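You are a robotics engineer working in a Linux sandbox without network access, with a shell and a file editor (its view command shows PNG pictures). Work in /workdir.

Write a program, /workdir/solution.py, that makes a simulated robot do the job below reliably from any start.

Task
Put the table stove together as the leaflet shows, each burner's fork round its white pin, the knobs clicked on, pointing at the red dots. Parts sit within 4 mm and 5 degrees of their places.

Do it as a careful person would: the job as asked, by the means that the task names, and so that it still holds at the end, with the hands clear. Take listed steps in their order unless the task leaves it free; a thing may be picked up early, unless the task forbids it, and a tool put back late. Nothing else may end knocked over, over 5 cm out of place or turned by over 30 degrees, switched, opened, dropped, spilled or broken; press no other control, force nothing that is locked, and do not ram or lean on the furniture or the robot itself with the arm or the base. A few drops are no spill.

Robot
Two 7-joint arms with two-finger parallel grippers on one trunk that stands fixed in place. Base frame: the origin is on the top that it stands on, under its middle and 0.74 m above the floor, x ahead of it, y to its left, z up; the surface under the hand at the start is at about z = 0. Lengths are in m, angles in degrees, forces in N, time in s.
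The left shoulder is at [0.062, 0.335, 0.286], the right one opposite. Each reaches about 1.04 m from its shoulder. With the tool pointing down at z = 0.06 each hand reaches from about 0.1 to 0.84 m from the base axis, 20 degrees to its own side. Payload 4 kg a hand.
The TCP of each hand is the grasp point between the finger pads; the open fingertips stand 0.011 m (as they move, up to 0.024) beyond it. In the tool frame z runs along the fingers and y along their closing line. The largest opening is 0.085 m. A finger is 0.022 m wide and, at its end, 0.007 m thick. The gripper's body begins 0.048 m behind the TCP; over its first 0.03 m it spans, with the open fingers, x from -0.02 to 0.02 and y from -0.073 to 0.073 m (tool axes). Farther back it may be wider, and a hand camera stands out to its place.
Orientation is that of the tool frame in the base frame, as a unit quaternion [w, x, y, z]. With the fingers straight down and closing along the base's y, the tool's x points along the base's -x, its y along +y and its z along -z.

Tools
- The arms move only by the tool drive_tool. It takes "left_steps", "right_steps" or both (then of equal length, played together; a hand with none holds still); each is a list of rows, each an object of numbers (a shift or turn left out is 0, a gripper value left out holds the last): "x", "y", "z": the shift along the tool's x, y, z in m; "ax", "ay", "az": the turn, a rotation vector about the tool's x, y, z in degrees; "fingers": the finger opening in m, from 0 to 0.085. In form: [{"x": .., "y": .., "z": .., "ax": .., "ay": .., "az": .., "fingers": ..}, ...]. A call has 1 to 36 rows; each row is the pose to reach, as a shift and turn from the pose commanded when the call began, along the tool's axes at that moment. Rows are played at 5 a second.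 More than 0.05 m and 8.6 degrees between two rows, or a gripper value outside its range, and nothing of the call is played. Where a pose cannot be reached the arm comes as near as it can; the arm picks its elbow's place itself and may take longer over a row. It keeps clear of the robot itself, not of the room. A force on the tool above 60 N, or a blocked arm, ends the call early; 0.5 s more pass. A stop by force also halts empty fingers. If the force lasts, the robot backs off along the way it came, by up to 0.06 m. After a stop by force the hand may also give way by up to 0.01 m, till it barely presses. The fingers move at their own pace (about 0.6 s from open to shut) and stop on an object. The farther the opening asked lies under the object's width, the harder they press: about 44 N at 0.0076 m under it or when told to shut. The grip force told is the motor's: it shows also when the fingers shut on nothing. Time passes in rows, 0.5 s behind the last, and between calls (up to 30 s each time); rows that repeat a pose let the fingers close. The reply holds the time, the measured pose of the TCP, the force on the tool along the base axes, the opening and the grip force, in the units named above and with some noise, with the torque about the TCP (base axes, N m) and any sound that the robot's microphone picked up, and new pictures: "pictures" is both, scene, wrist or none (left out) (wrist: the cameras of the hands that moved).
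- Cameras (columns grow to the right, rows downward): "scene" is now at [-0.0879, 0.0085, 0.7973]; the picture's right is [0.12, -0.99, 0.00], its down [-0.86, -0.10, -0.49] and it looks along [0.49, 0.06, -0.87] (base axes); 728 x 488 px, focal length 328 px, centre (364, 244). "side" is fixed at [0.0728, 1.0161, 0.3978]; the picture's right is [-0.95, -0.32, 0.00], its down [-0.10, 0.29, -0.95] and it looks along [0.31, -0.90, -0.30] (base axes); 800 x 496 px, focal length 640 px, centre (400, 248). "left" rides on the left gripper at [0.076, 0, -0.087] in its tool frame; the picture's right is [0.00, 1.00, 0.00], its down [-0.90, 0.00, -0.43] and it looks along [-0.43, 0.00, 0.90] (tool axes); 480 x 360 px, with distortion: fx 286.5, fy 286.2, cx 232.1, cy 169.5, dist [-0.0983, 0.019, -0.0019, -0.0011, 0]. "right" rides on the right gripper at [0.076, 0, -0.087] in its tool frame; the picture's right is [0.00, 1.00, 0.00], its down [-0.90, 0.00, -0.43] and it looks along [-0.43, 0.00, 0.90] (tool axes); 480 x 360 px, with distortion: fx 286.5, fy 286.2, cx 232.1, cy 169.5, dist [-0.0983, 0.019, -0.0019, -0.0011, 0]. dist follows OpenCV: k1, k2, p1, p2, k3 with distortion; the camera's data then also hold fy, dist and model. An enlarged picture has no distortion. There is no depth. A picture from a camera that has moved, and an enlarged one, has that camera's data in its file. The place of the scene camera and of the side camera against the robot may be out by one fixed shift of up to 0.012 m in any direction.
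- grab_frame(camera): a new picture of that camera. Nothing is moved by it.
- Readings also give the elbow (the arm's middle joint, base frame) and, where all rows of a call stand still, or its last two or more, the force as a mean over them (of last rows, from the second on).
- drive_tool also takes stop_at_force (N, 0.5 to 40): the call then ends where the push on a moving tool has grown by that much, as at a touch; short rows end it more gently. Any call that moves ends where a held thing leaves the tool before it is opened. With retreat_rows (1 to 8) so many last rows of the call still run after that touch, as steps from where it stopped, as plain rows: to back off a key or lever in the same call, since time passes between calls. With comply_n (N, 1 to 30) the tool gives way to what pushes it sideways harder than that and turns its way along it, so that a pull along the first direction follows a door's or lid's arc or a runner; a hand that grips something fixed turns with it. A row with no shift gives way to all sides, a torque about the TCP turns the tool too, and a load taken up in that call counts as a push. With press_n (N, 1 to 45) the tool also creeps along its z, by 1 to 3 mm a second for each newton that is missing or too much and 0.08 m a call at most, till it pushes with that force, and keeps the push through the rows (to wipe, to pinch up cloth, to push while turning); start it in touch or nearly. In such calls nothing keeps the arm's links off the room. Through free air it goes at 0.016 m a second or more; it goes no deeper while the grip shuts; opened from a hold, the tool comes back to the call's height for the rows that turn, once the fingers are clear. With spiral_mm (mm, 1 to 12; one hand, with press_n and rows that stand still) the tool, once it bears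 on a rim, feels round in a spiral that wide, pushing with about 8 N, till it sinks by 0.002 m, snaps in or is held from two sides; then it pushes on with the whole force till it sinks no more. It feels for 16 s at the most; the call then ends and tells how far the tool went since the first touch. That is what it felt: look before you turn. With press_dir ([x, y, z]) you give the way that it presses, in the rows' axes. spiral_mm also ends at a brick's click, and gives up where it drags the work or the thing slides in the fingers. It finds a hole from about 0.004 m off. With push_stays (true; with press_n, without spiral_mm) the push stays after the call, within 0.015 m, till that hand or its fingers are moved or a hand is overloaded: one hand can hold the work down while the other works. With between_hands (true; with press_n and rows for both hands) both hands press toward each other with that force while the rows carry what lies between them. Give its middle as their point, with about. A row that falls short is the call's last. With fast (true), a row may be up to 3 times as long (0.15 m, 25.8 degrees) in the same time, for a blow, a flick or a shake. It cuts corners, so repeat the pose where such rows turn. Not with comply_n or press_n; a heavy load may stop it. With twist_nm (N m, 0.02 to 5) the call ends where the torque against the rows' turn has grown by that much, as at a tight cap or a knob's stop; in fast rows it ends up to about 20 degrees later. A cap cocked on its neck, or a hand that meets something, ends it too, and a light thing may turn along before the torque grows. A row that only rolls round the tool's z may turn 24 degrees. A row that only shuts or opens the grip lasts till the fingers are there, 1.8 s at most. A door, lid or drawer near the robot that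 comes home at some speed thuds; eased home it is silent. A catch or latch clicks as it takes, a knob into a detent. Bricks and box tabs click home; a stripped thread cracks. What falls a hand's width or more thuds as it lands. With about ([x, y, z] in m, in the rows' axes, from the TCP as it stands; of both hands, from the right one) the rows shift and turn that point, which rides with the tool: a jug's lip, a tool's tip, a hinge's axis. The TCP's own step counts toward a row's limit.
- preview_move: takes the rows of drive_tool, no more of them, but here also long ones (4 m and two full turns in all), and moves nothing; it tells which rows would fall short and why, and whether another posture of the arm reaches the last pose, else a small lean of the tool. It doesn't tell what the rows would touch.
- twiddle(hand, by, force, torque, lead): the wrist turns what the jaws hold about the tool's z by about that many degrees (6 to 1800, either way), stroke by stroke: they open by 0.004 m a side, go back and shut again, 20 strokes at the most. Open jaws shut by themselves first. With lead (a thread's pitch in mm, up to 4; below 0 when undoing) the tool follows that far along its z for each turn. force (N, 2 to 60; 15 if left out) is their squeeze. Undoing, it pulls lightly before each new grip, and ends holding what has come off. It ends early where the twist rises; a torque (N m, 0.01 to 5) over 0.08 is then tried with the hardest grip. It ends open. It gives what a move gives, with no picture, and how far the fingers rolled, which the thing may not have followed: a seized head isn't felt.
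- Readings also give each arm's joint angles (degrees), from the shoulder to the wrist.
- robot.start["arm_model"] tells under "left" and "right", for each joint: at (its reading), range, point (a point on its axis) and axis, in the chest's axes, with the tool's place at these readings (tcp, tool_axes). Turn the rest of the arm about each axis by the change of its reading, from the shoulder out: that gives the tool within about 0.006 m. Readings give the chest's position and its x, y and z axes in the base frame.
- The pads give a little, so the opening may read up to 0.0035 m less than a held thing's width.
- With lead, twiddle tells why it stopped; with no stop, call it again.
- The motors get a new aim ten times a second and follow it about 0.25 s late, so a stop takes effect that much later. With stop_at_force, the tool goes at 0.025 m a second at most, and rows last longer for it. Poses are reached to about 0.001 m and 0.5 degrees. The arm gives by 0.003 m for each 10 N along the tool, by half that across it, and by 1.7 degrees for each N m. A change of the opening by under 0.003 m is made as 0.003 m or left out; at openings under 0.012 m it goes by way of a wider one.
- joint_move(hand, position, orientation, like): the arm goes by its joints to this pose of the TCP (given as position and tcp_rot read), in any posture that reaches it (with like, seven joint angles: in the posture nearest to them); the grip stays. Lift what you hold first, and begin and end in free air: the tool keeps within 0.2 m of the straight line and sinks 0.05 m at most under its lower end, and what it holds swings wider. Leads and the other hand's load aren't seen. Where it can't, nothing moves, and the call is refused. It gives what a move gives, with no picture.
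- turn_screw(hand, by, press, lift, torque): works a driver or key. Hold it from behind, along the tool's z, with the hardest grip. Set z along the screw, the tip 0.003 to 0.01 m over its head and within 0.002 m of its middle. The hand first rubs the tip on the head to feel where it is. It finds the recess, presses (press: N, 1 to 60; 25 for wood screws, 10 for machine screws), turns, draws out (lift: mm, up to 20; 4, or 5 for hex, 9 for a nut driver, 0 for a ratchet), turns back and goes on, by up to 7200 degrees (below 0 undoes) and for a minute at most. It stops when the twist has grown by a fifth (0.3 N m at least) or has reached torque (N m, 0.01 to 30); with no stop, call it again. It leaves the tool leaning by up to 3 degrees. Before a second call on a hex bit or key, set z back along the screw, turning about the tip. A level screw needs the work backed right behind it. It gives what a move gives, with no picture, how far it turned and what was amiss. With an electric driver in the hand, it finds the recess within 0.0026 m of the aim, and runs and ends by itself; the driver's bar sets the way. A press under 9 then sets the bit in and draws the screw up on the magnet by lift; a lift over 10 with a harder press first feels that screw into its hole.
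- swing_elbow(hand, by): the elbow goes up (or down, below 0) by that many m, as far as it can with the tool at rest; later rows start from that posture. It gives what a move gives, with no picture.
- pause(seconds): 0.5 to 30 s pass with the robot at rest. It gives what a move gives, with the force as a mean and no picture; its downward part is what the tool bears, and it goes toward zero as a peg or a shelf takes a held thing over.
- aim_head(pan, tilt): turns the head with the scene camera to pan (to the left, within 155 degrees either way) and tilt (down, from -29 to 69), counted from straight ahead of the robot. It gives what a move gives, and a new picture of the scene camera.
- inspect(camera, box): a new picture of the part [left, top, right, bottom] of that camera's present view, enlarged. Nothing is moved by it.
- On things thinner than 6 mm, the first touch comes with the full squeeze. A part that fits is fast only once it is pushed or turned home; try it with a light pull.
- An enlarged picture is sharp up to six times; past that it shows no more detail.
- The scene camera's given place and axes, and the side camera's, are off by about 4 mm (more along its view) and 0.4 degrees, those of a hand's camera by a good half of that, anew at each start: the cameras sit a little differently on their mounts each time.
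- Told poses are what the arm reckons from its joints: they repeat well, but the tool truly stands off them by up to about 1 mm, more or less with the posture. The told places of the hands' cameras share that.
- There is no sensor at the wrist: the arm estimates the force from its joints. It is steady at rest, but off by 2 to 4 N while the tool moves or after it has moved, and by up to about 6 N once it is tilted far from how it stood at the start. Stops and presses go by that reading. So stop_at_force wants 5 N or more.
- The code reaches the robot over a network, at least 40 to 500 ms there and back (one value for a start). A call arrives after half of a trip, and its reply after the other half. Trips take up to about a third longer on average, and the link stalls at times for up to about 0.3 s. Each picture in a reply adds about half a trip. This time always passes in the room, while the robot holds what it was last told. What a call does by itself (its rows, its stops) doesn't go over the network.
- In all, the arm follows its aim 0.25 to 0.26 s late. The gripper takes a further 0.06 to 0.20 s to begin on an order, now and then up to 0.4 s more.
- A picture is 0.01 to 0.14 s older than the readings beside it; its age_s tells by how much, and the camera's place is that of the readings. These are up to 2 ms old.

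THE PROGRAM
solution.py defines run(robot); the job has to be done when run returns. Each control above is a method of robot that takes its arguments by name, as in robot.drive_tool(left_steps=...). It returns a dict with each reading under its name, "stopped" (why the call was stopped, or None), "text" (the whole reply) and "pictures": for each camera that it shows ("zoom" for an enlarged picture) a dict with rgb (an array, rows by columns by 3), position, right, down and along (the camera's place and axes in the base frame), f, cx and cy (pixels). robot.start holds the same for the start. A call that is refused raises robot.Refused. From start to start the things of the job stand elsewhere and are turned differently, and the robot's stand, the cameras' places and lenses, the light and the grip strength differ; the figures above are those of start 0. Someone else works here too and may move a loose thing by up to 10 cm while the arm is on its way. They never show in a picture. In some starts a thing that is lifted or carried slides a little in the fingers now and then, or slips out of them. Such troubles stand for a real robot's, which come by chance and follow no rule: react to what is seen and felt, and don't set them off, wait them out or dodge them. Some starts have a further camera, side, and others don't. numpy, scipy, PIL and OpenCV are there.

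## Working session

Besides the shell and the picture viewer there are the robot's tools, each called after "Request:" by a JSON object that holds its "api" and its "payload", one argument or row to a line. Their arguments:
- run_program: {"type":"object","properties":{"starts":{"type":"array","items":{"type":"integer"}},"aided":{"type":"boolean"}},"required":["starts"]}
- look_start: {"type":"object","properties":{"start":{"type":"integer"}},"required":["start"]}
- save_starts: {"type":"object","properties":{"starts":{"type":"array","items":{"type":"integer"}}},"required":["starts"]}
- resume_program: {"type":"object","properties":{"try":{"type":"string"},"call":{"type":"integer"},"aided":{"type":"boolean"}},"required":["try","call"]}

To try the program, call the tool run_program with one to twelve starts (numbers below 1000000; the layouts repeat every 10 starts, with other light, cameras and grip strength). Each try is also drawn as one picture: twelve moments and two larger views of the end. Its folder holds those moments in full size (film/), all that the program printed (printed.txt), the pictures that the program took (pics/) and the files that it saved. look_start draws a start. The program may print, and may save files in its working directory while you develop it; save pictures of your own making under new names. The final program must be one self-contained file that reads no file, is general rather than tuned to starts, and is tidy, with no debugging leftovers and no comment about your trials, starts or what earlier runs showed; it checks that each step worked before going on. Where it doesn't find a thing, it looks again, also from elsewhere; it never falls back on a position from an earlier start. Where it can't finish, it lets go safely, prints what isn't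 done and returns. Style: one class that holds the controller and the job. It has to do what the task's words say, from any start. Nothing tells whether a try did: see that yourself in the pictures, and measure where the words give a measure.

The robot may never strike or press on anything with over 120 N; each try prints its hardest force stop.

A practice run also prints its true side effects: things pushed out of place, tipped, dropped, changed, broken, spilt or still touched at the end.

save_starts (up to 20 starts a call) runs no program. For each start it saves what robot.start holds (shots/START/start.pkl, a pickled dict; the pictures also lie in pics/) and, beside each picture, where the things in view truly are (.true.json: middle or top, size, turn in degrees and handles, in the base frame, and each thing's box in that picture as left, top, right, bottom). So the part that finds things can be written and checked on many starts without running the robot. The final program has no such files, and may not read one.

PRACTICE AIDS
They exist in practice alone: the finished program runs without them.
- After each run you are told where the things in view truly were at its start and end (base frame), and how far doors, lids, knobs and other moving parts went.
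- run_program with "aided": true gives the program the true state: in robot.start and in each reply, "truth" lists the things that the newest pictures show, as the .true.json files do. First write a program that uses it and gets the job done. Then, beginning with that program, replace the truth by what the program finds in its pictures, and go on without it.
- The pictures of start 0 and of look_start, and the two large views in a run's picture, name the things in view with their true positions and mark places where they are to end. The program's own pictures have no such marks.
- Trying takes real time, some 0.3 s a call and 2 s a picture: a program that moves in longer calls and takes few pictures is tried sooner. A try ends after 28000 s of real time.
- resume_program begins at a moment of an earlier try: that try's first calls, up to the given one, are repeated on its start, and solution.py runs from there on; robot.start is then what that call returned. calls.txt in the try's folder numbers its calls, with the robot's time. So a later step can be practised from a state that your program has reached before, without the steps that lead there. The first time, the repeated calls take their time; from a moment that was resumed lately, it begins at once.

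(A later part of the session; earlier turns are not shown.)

```bash
cd /workdir && cat src/c_ctl.py
```

```text
class StoveAssembly:
    """Drives the two arms and does the job."""

    def __init__(self, robot):
        self.robot = robot
        self.state = dict(robot.start)
        self.aim = {hand: self.tool(hand) for hand in HANDS}
        self.mount = {hand: np.eye(4) for hand in HANDS}
        self.stove = None
        self.parts = []
        self.held = None
        self.table = None
        self.lens = {}
        self.failed = []
        self.last_seen = None
        self.heard = ''
        self.room = [thing(shape('not yet seen', [block(700, 0, 550, 1500, 0, 265)], 999.), np.eye(4))]

    # ------------------------------------------------------------ readings

    def call(self, control, **arguments):
        reply = getattr(self.robot, control)(**arguments)
        self.state.update(reply)
        self.heard += ' '.join(line for line in reply['text'].splitlines() if line.startswith('heard'))
        return reply

    def tool(self, hand):
        w, x, y, z = self.state[hand + '_tcp_rot']
        pose = shift(*np.multiply(self.state[hand + '_position'], 1000))
        pose[:3, :3] = Rotation.from_quat([x, y, z, w]).as_matrix()
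        return pose

    def joints(self, hand):
        return JOINT_SIGNS[hand] * self.state[hand + '_joint angles']

    def opening(self, hand):
        return float(np.clip(1000 * self.state[hand + '_grip_width'], 0, WIDE_OPEN))

    def obstacles(self, hand, without=None):
        """All that this hand has to keep clear of. The other arm counts as parked once the stove is known."""
        other = HANDS[hand == 'left']
        arm = links(other, self.joints(other) if self.stove is None else PARKED[other])
        fixed = [thing(TRUNK, np.eye(4))] + [thing(COLUMN, shift(*SHOULDER[side][:2, 3])) for side in HANDS]
        loose = [part for part in self.parts if part is not without and not (self.held and part is self.held.part)]
        return self.room + [self.stove] * bool(self.stove) + fixed + loose + [thing(kind, pose) for kind, pose in zip(LINKS, arm)]

    # ------------------------------------------------------------ moving

    def route(self, hand, goal):
        """Postures to pass, such that moving the joints evenly from one to the next touches nothing."""
        start, balls, obstacles = self.joints(hand), hand_balls(self.opening(hand)), self.obstacles(hand)
        if self.held and self.held.hand == hand:
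            points = self.held.part.kind.points[::4]
            balls = np.vstack([balls, np.c_[moved(self.held.pose, points), np.full(len(points), 2.)]])
        ends = np.array([start, goal])
        end_tools, end_gaps = links(hand, ends)[2], clearance(hand, ends, balls, obstacles)

        def raised(tool):
            rise, limit = grid((40., 90, 150, 230), (720., 420))
            wrist = (inv(SHOULDER[hand]) @ tool @ shift(z=-WRIST_TO_TOOL))[:3, 3]
            limit = np.minimum(limit, np.sqrt(np.maximum(715 ** 2 - (wrist[2] + rise) ** 2, 1)))
            pull = np.minimum(limit / length(wrist[:2]) - 1, 0)
            postures = joints_for(hand, shift(wrist[0] * pull, wrist[1] * pull, rise) @ tool)
            return [()] + [(tuple(q),) for q in np.unique(postures[np.isfinite(strain(postures))].round(1), axis=0)]

        def free(a, b):
            postures = np.linspace(a, b, int(way_length(a, b) / 8) + 3)
            away = length(links(hand, postures)[2][:, None, :3, 3] - end_tools[:, :3, 3])
            needed = np.minimum((end_gaps - 2 + .15 * away[..., None]).min(1), 18)
            return (clearance(hand, postures, balls, obstacles) >= needed).all()

        ways = [(tuple(start), *up, *down, tuple(goal)) for up in raised(end_tools[0]) for down in raised(end_tools[1])]
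        ways.sort(key=lambda way: sum(way_length(a, b) + 30 for a, b in zip(way, way[1:])))
        known = {}
        for way in ways:
            legs = list(zip(way, way[1:]))
            if all(known[leg] if leg in known else known.setdefault(leg, free(*leg)) for leg in legs):
                return [q for a, b in legs for q in np.linspace(a, b, int(abs(a[0] - b[0]) / 65) + 2)[1:]]
        return None

    def travel(self, hand, goal):
        """Takes the tool to a pose through free air. Tells whether it got there."""
        other = HANDS[hand == 'left']
        if self.stove is not None and not self.parked(other) and not self.park(other):
            return False
        way = self.route(hand, joints_for(hand, goal))
        for joints in way or []:
            pose = links(hand, joints)[2]
            x, y, z, w = Rotation.from_matrix(pose[:3, :3]).as_quat().tolist()
            try:
                reply = self.call('joint_move', hand=hand, position=(pose[:3, 3] / 1000).tolist(),
                                  orientation=[w, x, y, z], like=(JOINT_SIGNS[hand] * joints).tolist())
            except self.robot.Refused:
                return False
            if not self.arrived(hand, pose, reply):
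                return False
        return way is not None

    def arrived(self, hand, goal, reply):
        miss = twist_of(inv(goal) @ self.tool(hand))
        there = not reply['stopped'] and length(miss[:3]) < 4 and length(miss[3:]) < 2
        self.aim[hand] = goal if there else self.tool(hand)
        return there

    def parked(self, hand):
        return length((self.tool(hand) - links(hand, PARKED[hand])[2])[:3, 3]) < 20

    def park(self, hand):
        return self.parked(hand) or self.travel(hand, links(hand, PARKED[hand])[2])

    def slide(self, hand, goal, **options):
        """Moves the tool along a straight line. Tells whether it got there."""
        twist = twist_of(inv(self.aim[hand]) @ goal)
        count = int(max(length(twist[:3]) / 25, length(twist[3:]) / 6)) + 1
        rows = [dict(zip(('x', 'y', 'z', 'ax', 'ay', 'az'), (twist * ([.001] * 3 + [1] * 3) * (i + 1) / count).tolist()))
                for i in range(count)]
        return self.arrived(hand, goal, self.call('drive_tool', **{hand + '_steps': rows}, **options))

    def fingers(self, hand, opening):
        self.call('drive_tool', **{hand + '_steps': [{'fingers': opening / 1000}]})

    # ------------------------------------------------------------ looking

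    def picture(self, hand, tiles):
        """The hand camera's whole view without distortion, pieced together from enlarged tiles."""
        whole = self.robot.start['pictures'][hand]
        size = np.array(whole['rgb'].shape[1::-1])
        pieces = []
        for corner in itertools.product(range(tiles), repeat=2):
            box = np.clip([size * corner // tiles - 12, size * np.add(corner, 1) // tiles + 12], 0, size)
            pieces.append(self.robot.inspect(camera=hand, box=box.ravel().tolist())['pictures']['zoom'])
        if tiles == 1:
            return pieces[0]
        joined = dict(pieces[0], **{key: whole[key] * tiles for key in ('f', 'cx', 'cy')})
        total, weight = 0, 1e-6
        for piece in pieces:
            scale = joined['f'] / piece['f']
            place = np.c_[scale * np.eye(2), [joined[key] - .5 - scale * (piece[key] - .5) for key in ('cx', 'cy')]]
            inside = np.pad(np.ones(np.subtract(piece['rgb'].shape[:2], 2), np.uint8), 1)
            fade = cv2.warpAffine(cv2.distanceTransform(inside, cv2.DIST_C, 3), place, size * tiles)[..., None]
            total, weight = total + fade * cv2.warpAffine(piece['rgb'], place, size * tiles), weight + fade
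        joined['rgb'] = (total / weight).round().astype(np.uint8)
        return joined

    def look(self, hand, tiles=1):
        """A view of the hand's camera, with the hand itself blanked out."""
        view, tool = view_of(self.picture(hand, tiles), self.mount[hand]), self.tool(hand)
        for side in (1, -1):
            *rows, knuckle = finger_sections(self.opening(hand), side)
            rows.append(np.vstack([knuckle + (3, 0, 3, 2), (0, 0, -72, 27)]))
            for pair in zip(rows, rows[1:]):
                balls = np.vstack(pair)
                blank_out(view, np.c_[moved(tool, balls[:, :3]), balls[:, 3]])
        return view

    def screens(self, hand, without=None):
        """The things that may hide a part from this hand's camera."""
        return [other for other in self.obstacles(hand, without) if other.kind.name not in ('not yet seen', 'walls', 'table')]

    def survey(self):
        """Finds table, stove and leaflet with the head's camera."""
        if not all([self.park(hand) for hand in HANDS]) and not all(self.park(hand) for hand in HANDS):
            raise RuntimeError('the arms cannot be moved out of the view')
        views = []
        for pans in ((20, -20), (0,), (45, -45)):
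            views += [view_of(self.call('aim_head', pan=pan, tilt=60)['pictures']['scene'], np.eye(4)) for pan in pans]
            self.table = find_table(views)
            if self.table is None:
                continue
            corners = moved(self.table.pose, np.array([(*self.table.half * signs, 0) for signs in itertools.product((1, -1), repeat=2)]))
            area = (*corners[:, :2].min(0) + 150, *corners[:, :2].max(0) - 150)
            stoves = [settle(view, STOVE, pose, 8, steps(4, 2)) for view in views for pose in candidates(view, STOVE, area, 0, 2)]
            stove = max(stoves, key=lambda found: found.evidence, default=None)
            if stove is None or stove.share < .55:
                continue
            leaflet = max((find_leaflet(view, self.table, [stove]) for view in views), key=lambda found: found.evidence)
            if leaflet.share > .6:
                break
        else:
            raise RuntimeError('the table with stove and leaflet is not in sight')
        deep, wide = self.table.half
        walls = [block(deep + 490, 0, 500, 2000, 0, 2000)] + [block(0, side * (wide + 595), 2000, 500, 0, 2000)
                                                              for side in (1, -1) if side * self.table.pose[1, 3] + wide > 620]
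        self.stove = stove
        self.room = [leaflet, thing(shape('walls', walls, 999.), self.table.pose),
                     thing(shape('table', [block(0, 0, deep, wide, -50, 0)], 999.), self.table.pose),
                     thing(shape('not yet seen', [block(0, 0, deep, wide, 0, 80)], 999.), self.table.pose)]

    def vantages(self, hand, targets, span):
        """Free tool poses from which the hand's camera looks at one of the targets, with postures and costs."""
        if hand not in self.lens:
            self.lens[hand] = (self.look(hand), self.tool(hand))
        view, tool = self.lens[hand]
        index, angle, lean = grid(np.arange(len(targets)), np.arange(0, 360, 30), (-10, 5, 20, 30))
        poses = turn(Z, angle) @ FINGERS_DOWN @ turn(Y, lean)
        focus = (inv(tool) @ view.pose @ shift(y=-.06 * span, z=span))[:3, 3]
        poses[:, :3, 3] = targets[index] - poses[:, :3, :3] @ focus
        joints = joints_for(hand, poses)
        cost = strain(joints)
        free = np.isfinite(cost)
        free[free] = clearance(hand, joints[free], hand_balls(WIDE_OPEN), self.obstacles(hand)).min(-1) > 25
        return poses[free], joints[free], cost[free]

    def calibrate(self, hand):
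        """Finds how the hand's camera truly sits, and where the stove is, from views all round the stove."""
        views, poses = [], []
        for roll, span in ((-115, 270), (0, 340), (115, 270), (60, 300), (-60, 300), (-140, 330), (140, 330)):
            targets = moved(self.stove.pose, np.array([(x, y, 70.) for x in (-40, 0, 40) for y in (-30, 0)]))
            tools, joints, cost = self.vantages(hand, targets, span)
            order = np.argsort(cost + abs(joints[:, 6] - roll) / 20)
            if any(self.travel(hand, tools[i]) for i in order[:4]):
                view = self.look(hand)
                found = settle(view, STOVE, self.stove.pose, 20, steps(2, 1))
                found = refined(view, STOVE, found.pose, (4, 4, 4, .5, .5, 1), (4, 2, 1.2, 1))
                if found.share > .55:
                    views.append(view)
                    poses.append(found.pose)
            if len(views) < 3:
                continue
            start = level(poses[0] @ pose_of(np.mean([twist_of(inv(poses[0]) @ pose) for pose in poses], 0)))
            x = adjust(views, STOVE, lambda x: (start @ pose_of(x[:6]), pose_of(x[6:])),
                       (4, 4, .3, 0, 0, 1, 3, 3, 4, .3, .3, .3), (6, 4, 2, 1.2, 1))
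            stove, mount = start @ pose_of(x[:6]), pose_of(x[6:])
            if np.mean([sighting(remounted(view, mount), STOVE, stove).share for view in views]) > .55:
                self.stove.pose, self.mount[hand] = stove, self.mount[hand] @ mount
                return
        raise RuntimeError(f'the {hand} camera does not find the stove')

    def table_cells(self, pitch, margin):
        """Points of the table top, at least `margin` from its edge and from the fixed things on it."""
        x, y = grid(*[steps(half - margin - pitch / 2, pitch) for half in self.table.half])
        cells = moved(self.table.pose, np.c_[x, y, 0 * x])
        for other in self.screens('left'):
            if other.kind not in PARTS:
                cells = cells[distance(other.kind.prisms, moved(inv(other.pose), cells)) > margin]
        return cells

    def missing(self):
        """The kinds of which fewer are known than the stove needs."""
        return [kind for kind in PARTS
                if sum(part.kind is kind for part in self.parts) < sum(needed is kind for needed, _ in LEAFLET_ORDER)]

    def take_stock(self, hand, view):
        """Brings the list of loose parts up to date with a view."""
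        fixed = [other for other in self.screens(hand) if other.kind not in PARTS or other.station is not None]
        doubted = []
        for part in [part for part in self.parts if part.station is None]:
            points = moved(part.pose, part.kind.points[::5])
            if in_sight(view, points, self.screens(hand, part)).mean() > .75 and pixel_size(view, points).max() < 1.3:
                found = recognise(view, part.kind, part.pose, 6, self.screens(hand, part))
                if found is None:
                    doubted.append(part)
                elif found.pixel < 1.3 * part.pixel or apart(found.pose, part.pose) > 3:
                    vars(part).update(vars(found), serial=part.serial)
        cells = self.table_cells(20, 0)
        cells = cells[in_sight(view, cells, fixed) & (pixel_size(view, cells) < 1.3)]
        if not len(cells) or not (doubted or self.missing()):
            return doubted
        area = (*cells[:, :2].min(0), *cells[:, :2].max(0))
        for found in parts_in(view, PARTS, area, fixed):
            if found.pixel > 1.3 or length(cells - found.pose[:3, 3]).min() > 40:
                continue
            rivals = [part for part in self.parts if overlap(part, found)]
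            if any(part not in doubted and (part.kind is found.kind or part.evidence > found.evidence) for part in rivals):
                continue
            self.parts = [part for part in self.parts if part not in rivals]
            if found.kind not in self.missing():
                mates = [part for part in self.parts if part.kind is found.kind and part.station is None]
                old = min(mates, key=lambda part: (part not in doubted, apart(part.pose, found.pose)), default=None)
                if old is None or (old not in doubted and found.share < min(old.share, .8)):
                    continue
                self.parts.remove(old)
            self.parts.append(found)
        return [part for part in doubted if part in self.parts]

    def search(self, wanted, near=None, looks=12):
        """Looks the table over, where it has been seen least, until none of the wanted kinds is missing."""
        cells = self.table_cells(30, 10)
        unseen = np.ones(len(cells)) if near is None else .03 + np.exp(-(length(cells - near[:3, 3]) / 200) ** 2)
        lookouts = {}
        for hand in HANDS:
            tools, joints, cost = self.vantages(hand, self.table_cells(110, 0), 400)
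            view, tool = self.lens[hand]
            points = moved(tool @ inv(tools), cells)
            covered = (lookup(cv2.erode(view.free, np.ones((25, 25))), pixels(view, points)) > 0) & (pixel_size(view, points) < 2)
            lookouts[hand] = tools, joints, covered, 1 / (4 + cost)
        for _ in range(looks):
            if not any(kind in wanted for kind in self.missing()):
                return True
            gains = {hand: covered @ unseen * worth / (1 + self.effort(hand, joints))
                     for hand, (_, joints, covered, worth) in lookouts.items()}
            hand = max(HANDS, key=lambda hand: gains[hand].max(initial=0))
            (tools, joints, covered, worth), best = lookouts[hand], gains[hand].argmax()
            worth[way_length(joints, joints[best]) < 120] *= .2
            if self.travel(hand, tools[best]):
                self.open_to(hand, WIDE_OPEN)
                view = self.look(hand, 2)
                self.take_stock(hand, view)
                unseen[covered[best]] *= np.where(in_sight(view, cells[covered[best]], self.screens(hand)), .04, .6)
        return not any(kind in wanted for kind in self.missing())

    def open_to(self, hand, opening):
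        if abs(self.opening(hand) - opening) > 3:
            self.fingers(hand, opening)

    # ------------------------------------------------------------ planning

    def effort(self, hand, joints):
        """What it costs to get this hand from where it is to the postures."""
        return way_length(joints, self.joints(hand)) / 1500 + .3 * (not self.parked(HANDS[hand == 'left']))

    def rate(self, hand, part, tools, lead, from_here=False):
        """What it costs to grip or release the part with the tool at these poses; infinite where it cannot be."""
        flat = tools.reshape(-1, 4, 4)
        joints = joints_for(hand, np.stack([flat, flat @ shift(z=-20), shift(z=lead + 10) @ flat, flat @ HOVER], 1))
        cost = strain(joints).max(1) + (self.effort(hand, joints[:, 3]) if from_here else 0)
        for side, pose in self.failed:
            cost += 3 * (side == hand) * (length((flat - pose)[:, :3].reshape(-1, 12) * np.tile((60, 60, 60, 1), 3)) < 30)
        able = np.isfinite(cost)
        obstacles = [other for other in self.obstacles(hand, part) if other.kind.name != 'not yet seen']
        near = np.array([other.kind in PARTS or other.kind is STOVE or other.kind.name == 'table' for other in obstacles])
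        gaps = clearance(hand, joints[able], hand_balls(part.kind.opening), obstacles).min(1) - np.where(near, .8, 8)
        cost[able] += np.where(gaps < 0, np.inf, 2 * np.clip(1 - gaps / 10, 0, 1) ** 2).sum(1)
        return cost.reshape(tools.shape[:-2])

    def seat(self, kind, station):
        return self.stove.pose @ shift(STATIONS[station]) @ shift(*kind.seat)

    def free_spots(self, part):
        """Poses on the table at which the part may be set down."""
        cells = self.table_cells(35, part.kind.radius + 25)
        room = np.full(len(cells), 60.)
        for other in self.parts:
            if other is not part and other.station is None:
                reach = length(other.kind.points[:, :2]).max() + length(part.kind.points[:, :2]).max()
                room = np.minimum(room, length(cells[:, :2] - other.pose[:2, 3]) - reach)
        return shift(*cells[room > 15].T)

    def plan(self, part, station):
        """The best way to grip the part: for its seat, or else for a spot from which it can be gripped anew."""
        kind, ways = part.kind, same_ways(part.kind)[:, None]
        grips, awkward = grips_for(kind)
        picks, puts, plans = {}, {}, []
        for hand in HANDS:
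            picks[hand] = self.rate(hand, part, part.pose @ ways @ grips, TABLE_LEAD, True) + awkward
            puts[hand] = self.rate(hand, part, self.seat(kind, station) @ ways @ grips, kind.lead).min(0)
            cost = picks[hand] + puts[hand]
            way, grip = np.unravel_index(cost.argmin(), cost.shape)
            plans.append(SimpleNamespace(cost=cost.min(), hand=hand, grip=ways[way, 0] @ grips[grip], spot=None))
        if min(plan.cost for plan in plans) > RELAY_COST + 2.5:
            spots = self.free_spots(part)
            spots = spots[np.argsort(apart(spots, part.pose) + apart(spots, self.seat(kind, station))
                                     + 2 * np.maximum(*[abs(apart(spots, SHOULDER[hand]) - 470) for hand in HANDS]))[:40]]
            spots = (spots[:, None] @ turn(Z, np.arange(0, 360 / max(kind.fold, 1), 30 if kind.fold else 360))).reshape(-1, 1, 1, 4, 4)
            ways = ways[::2] if not kind.fold else ways

            def at_spots(hand, cost):
                few = np.argsort(cost)[:4]
                return few, self.rate(hand, part, spots @ ways @ grips[few], TABLE_LEAD).min(1) + cost[few]

            onward = np.min([at_spots(hand, puts[hand] + awkward)[1].min(1, initial=np.inf) for hand in HANDS], 0)
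            for hand in HANDS if len(spots) else ():
                few, cost = at_spots(hand, picks[hand].min(0))
                cost = cost + onward[:, None] + RELAY_COST
                spot, grip = np.unravel_index(cost.argmin(), cost.shape)
                plans.append(SimpleNamespace(cost=cost.min(), hand=hand, spot=spots[spot, 0, 0],
                                             grip=same_ways(kind)[picks[hand][:, few[grip]].argmin()] @ grips[few[grip]]))
        best = min(plans, key=lambda plan: plan.cost)
        best.part = part
        return best
```

```bash
cd /workdir && cat src/d_job.py; cat dev/log.py dev/build.sh dev/brief.sh
```

```text
    # ------------------------------------------------------------ picking

    def pick(self, part, station):
        """Takes the part up, measuring it on the way. Tells whether it is in the hand."""
        plan, measured = self.plan(part, station), False
        for _ in range(4):
            if not np.isfinite(plan.cost):
                return False
            hand, tool = plan.hand, part.pose @ plan.grip
            away = twist_of(inv(self.tool(hand)) @ tool @ HOVER)
            if measured and length(away[:3]) < 25 and length(away[3:]) < 12:
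                break
            self.open_to(hand, part.kind.opening)
            if not self.travel(hand, tool @ HOVER):
                self.failed.append((hand, tool))
                return False
            view = self.look(hand)
            self.take_stock(hand, view)
            if part not in self.parts:
                return False
            measured = self.measure(hand, part, 4, view)
            if not measured and length((tool - part.pose @ plan.grip)[:3, 3]) < 25:
                self.lose(part)
                return False
            plan = self.plan(part, station)
        else:
            return False
        self.open_to(hand, part.kind.opening)
        closing_in = self.slide(hand, tool @ shift(z=-40)) and self.measure(hand, part, 2, self.look(hand))
        tool = part.pose @ plan.grip
        if closing_in and self.slide(hand, tool @ shift(z=-22)) and self.slide(hand, tool, stop_at_force=9):
            self.fingers(hand, 0)
            self.held = SimpleNamespace(hand=hand, part=part, pose=inv(plan.grip), spot=plan.spot)
            if self.holding() and self.find_in_hand(self.look(hand)):
                self.slide(hand, shift(z=TABLE_LEAD + 10) @ tool)
                return True
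            self.held = None
            self.fingers(hand, part.kind.opening)
        if closing_in:
            self.failed.append((hand, tool))
        self.slide(hand, tool @ HOVER)
        return False

    def measure(self, hand, part, reach, view):
        """Takes a loose part's pose from a fresh view. Tells whether it still lies about where it was thought."""
        found = recognise(view, part.kind, part.pose, reach, self.screens(hand, part))
        if found is not None:
            vars(part).update(vars(found), serial=part.serial)
        return found is not None

    def lose(self, part):
        self.parts.remove(part)
        self.last_seen = part.pose

    def slipped(self):
        """Notes that the held part has left the fingers."""
        self.parts.remove(self.held.part)
        self.held, self.last_seen = None, level(self.tool(self.held.hand))

    def holding(self):
        return abs(self.opening(self.held.hand) - self.held.part.kind.width) < (3.2 if self.held.part.kind.width < 20 else 4.5)

    def find_in_hand(self, view):
        """Measures how the held part sits between the fingers. Tells whether it was found there."""
        kind, tool = self.held.part.kind, self.tool(self.held.hand)
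        pinch = tool @ shift(z=fingertip(kind.width) - 5)

        def fit(pose):
            local = inv(pinch) @ pose
            x = adjust([view], kind, lambda x: (pinch @ pose_of(x) @ local, np.eye(4)), (2, .7, 2, 1, 3, 1), (2, 1.2, .8, .6))
            return sighting(view, kind, pinch @ pose_of(x) @ local)

        pose = tool @ self.held.pose
        found = fit(pose)
        if found.share < .8:
            along, deep, pitch = grid(steps(14, 2), steps(14, 2), steps(32, 4))
            slips = inv(pose) @ pinch @ shift(along, 0, deep) @ turn(Y, pitch) @ inv(pinch) @ pose
            found = max(found, fit(best_of(view, kind, pose, slips, 2)[1]), key=lambda found: found.evidence)
        if found.share > .55:
            self.held.pose = inv(tool) @ found.pose
        return found.share > .55

    # ------------------------------------------------------------ placing

    def find_stove(self, view, hand):
        """Takes the stove's pose from the view, if enough of it shows."""
        screens = [part for part in self.parts if not (self.held and part is self.held.part)]
        if self.held:
            screens.append(thing(self.held.part.kind, self.tool(hand) @ self.held.pose))
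        found = refined(view, STOVE, self.stove.pose, (.7, .7, 0, 0, 0, .15), (2, 1.2, 1), screens)
        if found.share < .5 and found.count > 40:
            found = settle(view, STOVE, self.stove.pose, 16, steps(6, 1.5), screens)
        if found.share > .55 and found.count > 40:
            change = found.pose @ inv(self.stove.pose)
            self.stove.pose = found.pose
            for part in self.parts:
                if part.station is not None:
                    part.pose = change @ part.pose

    def set_down(self, station):
        """Brings the held part to its seat, or to its spot on the table, and lets go. Tells whether it is there."""
        held, hand, part, kind = self.held, self.held.hand, self.held.part, self.held.part.kind
        lead = TABLE_LEAD if station is None else kind.lead

        def place():
            return held.spot if station is None else self.seat(kind, station)

        for attempt in range(4):
            ways = same_ways(kind)
            tools = place() @ ways @ inv(held.pose)
            cost = self.rate(hand, part, tools, lead, True)
            if not self.holding() or not np.isfinite(cost.min()):
                return False
            way = ways[cost.argmin()]
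            if not self.travel(hand, shift(z=lead + 10) @ tools[cost.argmin()]):
                self.failed += [(hand, tools[cost.argmin()])] * self.holding()
                continue
            for _ in range(3):
                view = self.look(hand)
                if not self.holding() or not self.find_in_hand(view):
                    return False
                if station is not None:
                    self.find_stove(view, hand)
                tool = place() @ way @ inv(held.pose)
                change = twist_of(inv(self.aim[hand] @ held.pose) @ shift(z=lead) @ tool @ held.pose)
                if length(change[:3]) < 1 and length(change[3:]) < 1.2:
                    break
                if not np.isfinite(self.rate(hand, part, tool[None], lead)[0]):
                    return False
                self.slide(hand, shift(z=lead) @ tool)
            if self.lower(tool, kind, station is not None):
                self.let_go(place() @ way)
                return True
            self.slide(hand, shift(z=lead + 10) @ tool)
        return False

    def lower(self, tool, kind, onto_stove):
        """Lowers the held part until it bears; a knob is then pushed till it clicks. Tells whether it is home."""
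        hand = self.held.hand

        def short():
            return self.tool(hand)[2, 3] - tool[2, 3]

        self.slide(hand, shift(z=-4) @ tool, stop_at_force=7)
        if kind is KNOB and onto_stove and short() < 9:
            self.heard = ''
            self.slide(hand, shift(z=-12) @ tool, stop_at_force=28)
            return self.holding() and 'snap' in self.heard
        return self.holding() and short() < 3

    def let_go(self, pose):
        """Opens the fingers and draws them back from the part, which is now taken to have this pose."""
        hand, part = self.held.hand, self.held.part
        self.fingers(hand, part.kind.opening)
        self.held, part.pose = None, pose
        self.slide(hand, self.aim[hand] @ shift(z=-25))
        self.slide(hand, self.aim[hand] @ shift(z=-75))

    def sits_right(self, hand, part, station):
        """Checks in a picture that the part lies at its seat."""
        view, seat = self.look(hand), part.pose
        found = refined(view, part.kind, seat, (2, 2, 1, 1.5, 1.5, 2 * bool(part.kind.fold)), (2.5, 1.5, 1, .7), self.screens(hand, part))
        miss = twist_of(inv(seat) @ found.pose)
        return found.share > .5 and length(miss[:3]) < 3.5 and length(miss[3:]) < 4.5

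    # ------------------------------------------------------------ the job

    def fit_part(self, kind, station):
        for _ in range(8):
            loose = [part for part in self.parts if part.kind is kind and part.station is None]
            if kind in self.missing():
                self.search([kind], self.last_seen)
                loose = [part for part in self.parts if part.kind is kind and part.station is None]
            if not loose:
                raise RuntimeError(f'the {kind.name} is not to be found')
            part = min(loose, key=lambda part: self.plan(part, station).cost) if len(loose) > 1 else loose[0]
            if not self.pick(part, station):
                continue
            hand, relayed = self.held.hand, self.held.spot is not None
            if not self.set_down(None if relayed else station):
                if self.holding():
                    raise RuntimeError(f'the {kind.name} could not be set down')
                self.slipped()
                continue
            if not relayed:
                part.station = station
                self.sits_right(hand, part, station)
                return
        raise RuntimeError(f'the {kind.name} could not be fitted')

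    def run(self):
        try:
            self.survey()
            for hand in HANDS:
                self.calibrate(hand)
            self.search(PARTS)
            self.room.pop()
            for kind, station in LEAFLET_ORDER:
                self.fit_part(kind, station)
            print('The stove is put together.')
        except RuntimeError as trouble:
            print(f'Stopped: {trouble}.')
        for hand in HANDS:
            self.park(hand)


def run(robot):
    StoveAssembly(robot).run()


SHOOT = True


def run(robot):
    import pickle, time, functools, traceback
    np.set_printoptions(precision=1, suppress=True, linewidth=200)
    log = open('log.txt', 'w', buffering=1); T0 = time.time(); N = dict(pic=0, call=0, depth=0)
    G = globals(); C = StoveAssembly
    def yaw(T): return np.degrees(np.arctan2(T[1, 0], T[0, 0]))
    def d(o):
        if isinstance(o, np.ndarray) and o.shape == (4, 4): return f"<{o[0,3]:.1f} {o[1,3]:.1f} {o[2,3]:.1f} y{yaw(o):.1f} t{min(tilt_of(o),180-tilt_of(o)):.1f}>"
        if isinstance(o, SimpleNamespace):
            if hasattr(o, 'prisms'): return o.name
            if hasattr(o, 'kind'): return f"{o.kind.name}{d(o.pose)}" + (f"s{o.share:.2f}n{o.count}" if hasattr(o, 'share') else '')
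            if hasattr(o, 'grip'): return f"plan {o.hand} c{o.cost:.1f} lean{np.degrees(np.arcsin(o.grip[2,0])):.0f} spot{d(o.spot)}"
            return 'view' if hasattr(o, 'rgb') else 'ns'
        if isinstance(o, (list, tuple)): return '[' + ','.join(d(x) for x in o[:16]) + ']'
        if isinstance(o, float): return f'{o:.1f}'
        return str(o)[:60]
    def say(*a): print(f"{time.time()-T0:4.0f} c{N['call']} " + ' ' * N['depth'] + ' '.join(map(str, a)), file=log)
    G['say'], G['d'] = say, d
    class R:
        Refused = robot.Refused; start = robot.start
        def __getattr__(s, n):
            def f(**k):
                N['call'] += 1
                try: r = getattr(robot, n)(**k)
                except robot.Refused as e: N['call'] -= 1; say('REFUSED', n, e); raise
                if n in ('drive_tool', 'joint_move'):
                    ex = [l[:150] for l in r['text'].split('\n') if l and not l.startswith(('left_', 'right_', 'chest', 'head pan', 't:', 'left joints', 'right joints', 'truth')) and 'changed by as much' not in l]
                    if ex: say('!!', n, ex)
                N['truth'] = r.get('truth', N.get('truth'))
                return r
            return f
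    def wrap(name, extra=None, pre=False):
        if not hasattr(C, name): return
        f = getattr(C, name)
        def g(s, *a, **k):
            if pre: say('>', name, *map(d, a))
            N['depth'] += 1; N['last'] = None
            try: r = f(s, *a, **k)
            finally: N['depth'] -= 1
            say(name, *map(d, a), k or '', '->', d(r), extra(s, a) if extra else '')
            return r
        setattr(C, name, g)
    sight = G['sighting']
    def sg(*a, **k): N['last'] = r = sight(*a, **k); return r
    G['sighting'] = sg
    last = lambda s, a: d(N['last'])
    def moved_to(s, a):
        e = twist_of(inv(a[1]) @ s.tool(a[0])); return f"err{(s.tool(a[0]) - a[1])[:3,3]} {length(e[3:]):.1f} q{s.joints(a[0]).round().astype(int)} F{s.state[a[0]+'_contact_force']} w{s.opening(a[0]):.1f}"
    look = C.look
    def lk(s, hand, *a):
        pic = s.picture
        def keep(*b): N['p'] = pic(*b); return N['p']
        s.picture = keep; v = look(s, hand, *a); del s.picture; N['pic'] += 1
        pickle.dump(dict(pic=N['p'], hand=hand, tool=s.tool(hand), w=s.opening(hand), mount=s.mount[hand], stove=s.stove and s.stove.pose,
                         parts=[(p.kind.name, p.pose, p.station) for p in s.parts], room=[(o.kind.name, o.pose) for o in s.room],
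                         held=s.held and (s.held.part.kind.name, s.held.pose, s.parts.index(s.held.part)), truth=N.get('truth')), open(f"v{N['pic']:03d}.pkl", 'wb'))
        say('look', hand, N['pic']); return v
    C.look = lk
    for n in ('travel', 'slide'): wrap(n, moved_to)
    wrap('fingers', lambda s, a: f"w{s.opening(a[0]):.1f}")
    wrap('survey', lambda s, a: d([s.stove] + s.room[:1]) + str(s.table and s.table.half))
    wrap('calibrate', lambda s, a: d(s.stove.pose) + str(twist_of(s.mount[a[0]]).round(2).tolist()))
    wrap('take_stock', lambda s, a: 'missing ' + d(s.missing()))
    wrap('search', lambda s, a: d(s.parts))
    for n in ('measure', 'sits_right', 'find_stove'): wrap(n, last)
    fih = C.find_in_hand
    def fh(s, v): N['was'] = s.held.pose; return fih(s, v)
    C.find_in_hand = fh
    def vs_truth(kind, pose):
        T = [t for t in N.get('truth') or [] if t['name'] == kind.name]
        if not T: return ''
        c = (pose @ shift(0, 5.5 * (kind in BURNERS), kind.high[2] / 2))[:3, 3]
        t = min(T, key=lambda t: length(1000 * np.array(t['centre']) - c)); e = c - 1000 * np.array(t['centre'])
        dy = (yaw(pose) - t['yaw'] + 180 / max(kind.fold, 1)) % (360 / max(kind.fold, 1)) - 180 / max(kind.fold, 1)
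        return f" E{e}" + (f"dy{dy:.0f}" if kind.fold else '') + f" tt{t['tilt']}/{tilt_of(pose):.0f}" + (' OFF' if length(e[:2]) > 2.2 or (kind.fold and abs(dy) > 3) else '')
    G['vs_truth'] = vs_truth
    wrap('find_in_hand', lambda s, a: f"s{N['last'].share:.2f} change{(s.held.pose - N['was'])[:3,3]}{twist_of(s.held.pose @ inv(N['was']))[3:]}" + vs_truth(s.held.part.kind, s.tool(s.held.hand) @ s.held.pose))
    for n in ('plan', 'lower', 'lose', 'pick', 'set_down', 'put_aside', 'find_fallen'): wrap(n)
    sl = C.slipped
    def slip(s):
        kind, hand = s.held.part.kind, s.held.hand; T = s.tool(hand); sl(s)
        say('SLIP', kind.name, hand, d(T))
        if not globals().get('SHOOT'): return
        s.open_to(hand, 85)
        P = T[:3, 3] * (1, 1, 0)
        for roll, span in ((0, 330), (-110, 200), (0, 200), (110, 200)):
            tools, joints, cost = s.vantages(hand, P[None], span)
            if any(s.travel(hand, tools[i]) for i in np.argsort(cost + abs(joints[:, 6] - roll) / 20)[:4]):
                s.look(hand); L = [t for t in N['truth'] or [] if t['name'] == kind.name]
                if L: t = min(L, key=lambda t: length(1000 * np.array(t['centre']) - P)); P = 1000 * np.array(t['centre']); say('LANDED', t)
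    C.slipped = slip
    wrap('fit_part', None, True)
    s = C(R())
    try: s.run()
    finally: print('real', round(time.time() - T0), 'pics', N['pic'])
#!/bin/sh
# usage: build.sh [tail]
cd /workdir; cat src/*.py > tmp/core.py
if [ -n "$1" ]; then cat tmp/core.py "$@" > solution.py; else cp tmp/core.py solution.py; fi
python3 -m py_compile solution.py
#!/bin/sh
# usage: brief.sh run [from-call] [to-call]
awk -v a=${2:-0} -v b=${3:-99999} '{c=substr($2,2)+0} c>=a && c<=b' /workdir/runs/$1/log.txt | grep -v -E " look |(travel|slide) .*-> True|fingers .* [1-9][0-9]* +->|> fit_part|take_stock .*\[\] missing \[\]" | sed -E 's/ view//; s/ +/ /g; s/^ ?[0-9]+ //; s/(measure [a-z]+) .* -> /\1 -> /; s/(pick|plan) ([a-z ]+)<[^>]*>[^ ]*/\1 \2/' | cut -c1-190
```

```bash
cd /workdir && cat dev/viz.py dev/ov.py dev/slides.py dev/mont.py tmp/u5.py; ls runs; nproc; ls runs/013_start6 | head -20; ls runs/013_start6/*.png
```

```text
import sys,pickle,time,glob,json; sys.path[:0]=['/workdir/tmp','/workdir/dev']
from core import *
import mont
np.set_printoptions(precision=1,suppress=True,linewidth=170)
def yaw(T): return np.degrees(np.arctan2(T[1,0],T[0,0]))
def desc(f): return None if f is None else f"{f.kind.name} {f.pose[:3,3].round(1)} y{yaw(f.pose):.1f} t{tilt_of(f.pose):.1f} sh{getattr(f,'share',0):.2f} vis{getattr(f,'shown',0):.2f} ev{getattr(f,'evidence',0):.0f}"
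def draw(view,things,k=2,others=(),crop=None,gain=1.3):
    im=(255*(view.rgb[:,:,::-1]/255.)**(1/gain)); im[view.free==0]=im[view.free==0]*.6+np.array([0,0,70]); im=cv2.resize(im.astype(np.uint8),None,fx=k,fy=k,interpolation=cv2.INTER_CUBIC)
    for t in things:
        if t is None: continue
        e=visible_edges(view,t.kind,t.pose,others)
        if not len(e[0]): continue
        u=pixels(view,moved(t.pose,e[0])); sl=max(.55/np.median(pixel_size(view,moved(t.pose,e[0]))),1); s,_,th=nearest_edges(view,t.pose,e,sl); ok=th&(length(s-u)<sl)
        for p,o in zip((u+.5)*k-.5,ok): cv2.circle(im,(int(round(p[0])),int(round(p[1]))),int(k>=3),(255,0,255) if o else (0,255,255),-1)
    if crop is not None:
        c=(pixels(view,things[0].pose[None,:3,3])[0]*k).astype(int); im=np.pad(im,((crop,crop),(crop,crop),(0,0))); c=np.clip(c,0,np.array(im.shape[1::-1])-2*crop); im=im[c[1]:c[1]+2*crop,c[0]:c[0]+2*crop]
    return im
def show(ims,cols,w): mont.mont(ims,cols,'/workdir/tmp/a.png',w)
KIND={k.name:k for k in PARTS}
def true_thing(t):
    T=shift(*np.multiply(t['centre'],1000))@turn(Z,t['yaw'])
    if t['name']=='table stove': return thing(STOVE,T@shift(-9,33.8,-56.5))
    if t['name']=='leaflet': return thing(LEAFLET,T@shift(0,-96.5,-132.5)@turn(X,60))
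    k=KIND[t['name']]; return thing(k,T@shift(0,-5.5 if k in BURNERS else 0,-t['size'][2]*500))
def loadv(run,n):
    d=pickle.load(open(f'/workdir/runs/{run}/v{n:03d}.pkl','rb')); S=StoveAssembly.__new__(StoveAssembly); h=d['hand']
    S.picture=lambda *a:d['pic']; S.mount={h:d['mount']}; S.tool=lambda h:d['tool']; S.opening=lambda h:d['w']; S.state={}
    v=S.look(h); S.stove=thing(STOVE,d['stove']); S.parts=[]
    for k,p,st in d['parts']: t=thing(KIND[k],p); t.station=st; t.pixel=1; t.share=.8; t.evidence=50; S.parts.append(t)
    S.held=d['held'] and SimpleNamespace(hand=h,part=S.parts[d['held'][2]],pose=d['held'][1])
    S.room=[thing(LEAFLET,d['room'][0][1])]; S.table=SimpleNamespace(pose=d['room'][1][1],half=np.array([450,700.])); S.d=d; S.hand=h
    return S,v
def things_of(S): return [thing(p.kind,S.d['tool']@S.held.pose) if S.held and p is S.held.part else p for p in S.parts]
# usage: ov.py run cols width crop  call[:part-substring] ...
import sys; sys.path.insert(0,'/workdir/dev')
from viz import *
import re
def pics(run):
    return {int(m[1]):int(m[2]) for m in re.finditer(r' c(\d+) +look \w+ (\d+)',open(f'/workdir/runs/{run}/log.txt').read())}
def at(run,c):
    P=pics(run); return loadv(run,P[max(k for k in P if k<=c)])
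if __name__=='__main__':
    run,cols,w,crop=sys.argv[1],*map(int,sys.argv[2:5]); ims=[]
    for a in sys.argv[5:]:
        c,_,name=a.partition(":"); r,_,c=c.rpartition("@"); S,v=at(run+r,int(c)); T=things_of(S)
        if name:
            tool=S.d['tool']; sel=sorted([t for t in T if name.replace('_',' ') in t.kind.name],key=lambda t:length(t.pose[:3,3]-tool[:3,3]))[:1]
            print(a,desc(sighting(v,sel[0].kind,sel[0].pose)))
            ims.append(draw(v,sel,max(3,round(w/crop/2)) if crop else 3,crop=crop*max(3,round(w/crop/2)) if crop else None,gain=1.8))
        else: ims.append(draw(v,T+[S.stove],2))
    show(ims,cols,w)
import sys; sys.path.insert(0,'/workdir/dev')
from viz import *
from ov import pics
def true_in_hand(d):
    k=KIND[d['held'][0]]; est=d['tool']@d['held'][1]
    T=[t for t in d['truth'] or [] if t['name']==k.name]
    if not T: return None
    t=min(T,key=lambda t:length(1000*np.array(t['centre'])-est[:3,3])); return t
if __name__=='__main__':
  for run in sys.argv[1:]:
    prev=None
    for c,n in pics(run).items():
        d=pickle.load(open(f'/workdir/runs/{run}/v{n:03d}.pkl','rb'))
        if not d['held']: prev=None; continue
        t=true_in_hand(d)
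        if t is None: continue
        p=(inv(d['tool'])@np.r_[1000*np.array(t['centre']),1])[:3]; y=(t['yaw']-yaw(d['tool'])); 
        if prev is not None:
            dy=(y-prev[1]+180)%360-180
            if length(p-prev[0])>2 or abs(dy)>2.5 or abs(t['tilt']-prev[2])>2.5: print(run,c,t['name'],(p-prev[0]).round(1),'dyaw',round(dy,1),'tilt',prev[2],t['tilt'],'w',round(prev[3],1),round(d['w'],1))
        prev=(p,y,t['tilt'],d['w'])
import sys,pickle,cv2,numpy as np
def load(f):
    if f.endswith('.pkl'): return pickle.load(open(f,'rb'))['pic']['rgb'][:,:,::-1]
    return cv2.imread(f)
def mont(ims,cols,out,w=None,gain=1):
    w=w or max(i.shape[1] for i in ims)
    ims=[cv2.resize(np.ascontiguousarray(i),(w,int(i.shape[0]*w/i.shape[1])),interpolation=cv2.INTER_AREA if w<i.shape[1] else cv2.INTER_CUBIC) for i in ims]
    h=max(i.shape[0] for i in ims); rows=-(-len(ims)//cols)
    M=np.zeros((rows*h,cols*w,3),np.uint8)
    for k,i in enumerate(ims): M[k//cols*h:k//cols*h+i.shape[0],k%cols*w:k%cols*w+w]=i
    if gain!=1: M=(255*(M/255.)**(1/gain)).astype(np.uint8)
    cv2.imwrite(out,M)
if __name__=='__main__':
    cols,w,g=int(sys.argv[1]),int(sys.argv[2]),float(sys.argv[3])
    mont([load(f) for f in sys.argv[4:]],cols,'/workdir/tmp/a.png',w,g)
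import sys; sys.path.insert(0,'/workdir/dev')
from viz import *
from ov import *
import collections
R=collections.defaultdict(list)
for run in sys.argv[1:]:
  for c,n in pics(run).items():
    S,v=loadv(run,n); T=things_of(S)
    for t,p in zip(T,S.parts):
        if p.station is not None or t is not p: continue
        oth=[o for o in T if o is not t]+[S.stove]+S.room
        f=sighting(v,t.kind,t.pose,oth)
        if f.shown>.7 and f.pixel<1.3 and f.share>.45:
            kind=t.kind
            x, y = grid(*[np.linspace(-kind.radius, kind.radius, 31)] * 2)
            inside = level_distance(kind.prisms, x[:, None], y[:, None]) < -1.2
            top = np.where(inside, kind.prisms[:, 7], 0).max(1)
            spots = pixels(v, moved(t.pose, np.c_[x, y, top][inside.any(1)]))
            col = lookup(v.rgb, spots)[lookup(v.free, spots) > 0]
            if len(col)>5: R[kind.name].append((np.median((col[:,0]-col[:,2])/(col[:,0]+col[:,2]+20)),np.percentile(col.mean(1),25)/np.median(v.rgb[::8,::8]),np.median(greenness(col))))
for k,a in R.items(): a=np.array(a); print(k,len(a),*[np.percentile(a[:,i],[0,10,90,100]).round(2).tolist() for i in range(3)])
ims=[draw(at('011_start0',c)[1],[],1) for c in (40,216,334,346)]; show(ims,2,600)
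002_start1
003_start6
004_start0
005_start0
006_start0
007_start0
009_start16
009_start27
009_start4
010_start0
011_start0
012_start1
012_start2
012_start3
013_start3
013_start4
013_start5
013_start6
013_start7
013_start8
2
calls.txt
film
film.png
log.txt
pics
printed.txt
solution.py
v001.pkl
v002.pkl
v003.pkl
v004.pkl
v005.pkl
v006.pkl
v007.pkl
v008.pkl
v009.pkl
v010.pkl
v011.pkl
v012.pkl
v013.pkl
runs/013_start6/film.png
```

View /workdir/start0/pics/000_scene.png

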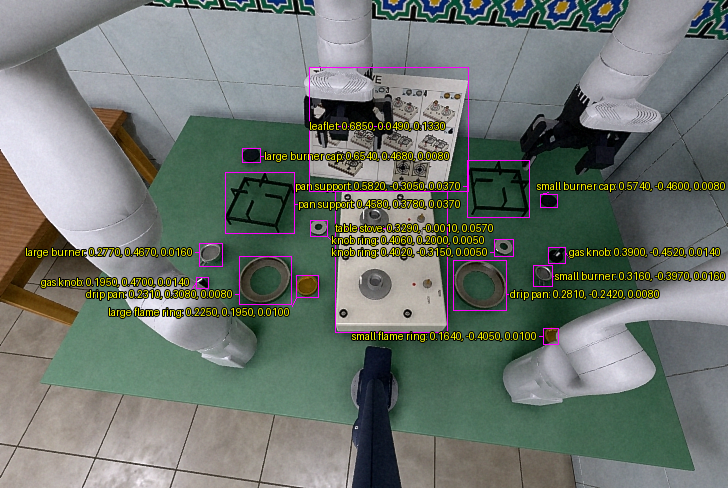

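```bash
cd /workdir && dev/build.sh dev/log.py; dev/brief.sh 013_start4 325 340 | head -20; dev/brief.sh 013_start8 333 360 | head -20; dev/brief.sh 013_start7 185 203; python3 dev/ov.py 013_start 3 420 60 4@331:gas_knob 8@336:gas_knob 8@358:gas_knob 5@347:gas_knob 7@188:small_flame 7@201:small_flame
```

```text
c325 set_down 1 -> True 
c326 sits_right right knob ring<372.7 -77.9 69.9 y50.1 t0.0>s0.86n107 1 -> True knob ring<372.3 -77.9 69.3 y50.1 t3.0>s0.83n107
c326 fit_part knob ring 1 -> None 
c326 plan gas knob 0 -> plan left c0.6 lean-0 spotNone 
c326 plan gas knob 0 -> plan right c3.6 lean-23 spotNone 
c326 plan gas knob 0 -> plan left c0.6 lean-0 spotNone 
c331 take_stock left -> [gas knob<205.7 566.5 0.0 y76.8 t0.0>s0.92n91] missing []
c331 measure left -> False gas knob<205.6 566.3 0.0 y77.9 t0.0>s0.54n80
c331 lose gas knob<205.7 566.5 0.0 y76.8 t0.0>s0.92n91 -> None 
c331 pick gas knob 0 -> False 
c333 fingers left 85.0 -> None w84.9
c337 search [gas knob] <205.7 566.5 0.0 y76.8 t0.0> -> True [pan support<424.4 33.7 69.9 y-24.9 t0.0>s0.98n204,drip pan<424.4 33.7 69.9 y80.1 t0.0>s0.89n133,large burner<257.5 111.1 75.9 y-2
c337 plan gas knob 0 -> plan right c3.5 lean-23 spotNone 
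c337 plan gas knob 0 -> plan left c0.2 lean-0 spotNone 
c337 plan gas knob 0 -> plan left c0.2 lean-0 spotNone 
c340 take_stock left -> [gas knob<205.5 566.7 0.0 y77.5 t0.0>s0.95n79] missing []
c340 measure left -> False gas knob<205.6 566.4 0.0 y78.3 t0.0>s0.54n80
c340 lose gas knob<205.5 566.7 0.0 y77.5 t0.0>s0.95n79 -> None 
c340 pick gas knob 0 -> False 
c336 take_stock right -> [gas knob<239.0 -550.0 0.0 y-136.2 t0.0>s0.95n73] missing []
c336 measure right -> False gas knob<239.4 -549.5 0.0 y-138.1 t0.0>s0.57n80
c336 lose gas knob<239.0 -550.0 0.0 y-136.2 t0.0>s0.95n73 -> None 
c336 pick gas knob 0 -> False 
c338 fingers right 85.0 -> None w84.8
c342 search [gas knob] <239.0 -550.0 0.0 y-136.2 t0.0> -> True [pan support<386.9 31.8 70.0 y-179.4 t0.0>s0.98n207,drip pan<386.9 31.8 70.0 y45.6 t0.0>s0.94n129,small flame ring<388.7 -152.2
c342 plan gas knob 0 -> plan right c1.6 lean16 spotNone 
c342 plan gas knob 0 -> plan right c0.2 lean-0 spotNone 
c342 plan gas knob 0 -> plan right c0.2 lean-0 spotNone 
c345 take_stock right -> [gas knob<239.0 -549.5 0.0 y-136.0 t0.0>s0.98n85] missing []
c345 measure right -> False gas knob<239.9 -549.9 0.0 y-138.8 t0.0>s0.57n80
c345 lose gas knob<239.0 -549.5 0.0 y-136.0 t0.0>s0.98n85 -> None 
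c345 pick gas knob 0 -> False 
c347 fingers right 85.0 -> None w85.0
c351 search [gas knob] <239.0 -549.5 0.0 y-136.0 t0.0> -> True [pan support<386.9 31.8 70.0 y-179.4 t0.0>s0.98n207,drip pan<386.9 31.8 70.0 y45.6 t0.0>s0.94n129,small flame ring<388.7 -152.2
c351 plan gas knob 0 -> plan right c1.6 lean16 spotNone 
c351 plan gas knob 0 -> plan right c0.2 lean-0 spotNone 
c351 plan gas knob 0 -> plan right c0.2 lean-0 spotNone 
c354 pick gas knob 0 -> False 
c354 plan gas knob 0 -> plan right c1.6 lean16 spotNone 
c186 measure right -> True small flame ring<258.3 -593.6 0.0 y0.0 t0.0>s1.00n77
c186 plan small flame ring 1 -> plan right c0.5 lean-8 spotNone 
c188 measure right -> False small flame ring<258.0 -593.6 0.0 y0.0 t0.0>s0.96n77
c189 pick small flame ring 1 -> False 
c189 plan small flame ring 1 -> plan right c0.5 lean-8 spotNone 
c191 measure right -> True small flame ring<258.1 -593.7 0.0 y0.0 t0.0>s0.97n77
c191 plan small flame ring 1 -> plan right c0.5 lean-8 spotNone 
c193 measure right -> False small flame ring<258.1 -593.7 0.0 y0.0 t0.0>s0.95n77
c194 pick small flame ring 1 -> False 
c194 plan small flame ring 1 -> plan right c0.5 lean-8 spotNone 
c196 measure right -> True small flame ring<258.1 -593.6 0.0 y0.0 t0.0>s0.99n77
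c196 plan small flame ring 1 -> plan right c0.5 lean-8 spotNone 
c198 measure right -> False small flame ring<257.8 -593.7 0.0 y0.0 t0.0>s0.95n77
c199 pick small flame ring 1 -> False 
c199 plan small flame ring 1 -> plan right c0.5 lean-8 spotNone 
c201 take_stock right -> [small flame ring<258.1 -593.6 0.0 y0.0 t0.0>s0.99n77] missing []
c201 measure right -> False small flame ring<258.2 -593.5 0.0 y0.0 t0.0>s0.97n77
c201 lose small flame ring<258.1 -593.6 0.0 y0.0 t0.0>s0.99n77 -> None 
c201 pick small flame ring 1 -> False 
c203 fingers right 85.0 -> None w85.0
4@331:gas_knob gas knob [205.7 566.5   0. ] y76.8 t0.0 sh0.59 vis1.00 ev22
8@336:gas_knob gas knob [ 239. -550.    0.] y-136.2 t0.0 sh0.60 vis1.00 ev24
8@358:gas_knob gas knob [ 239.2 -549.7    0. ] y-134.3 t0.0 sh0.69 vis1.00 ev40
5@347:gas_knob gas knob [249.5 527.6   0. ] y-103.6 t0.0 sh0.68 vis1.00 ev38
7@188:small_flame small flame ring [ 258.3 -593.6    0. ] y0.0 t0.0 sh0.90 vis1.00 ev103
7@201:small_flame small flame ring [ 258.1 -593.6    0. ] y0.0 t0.0 sh0.97 vis1.00 ev121
```

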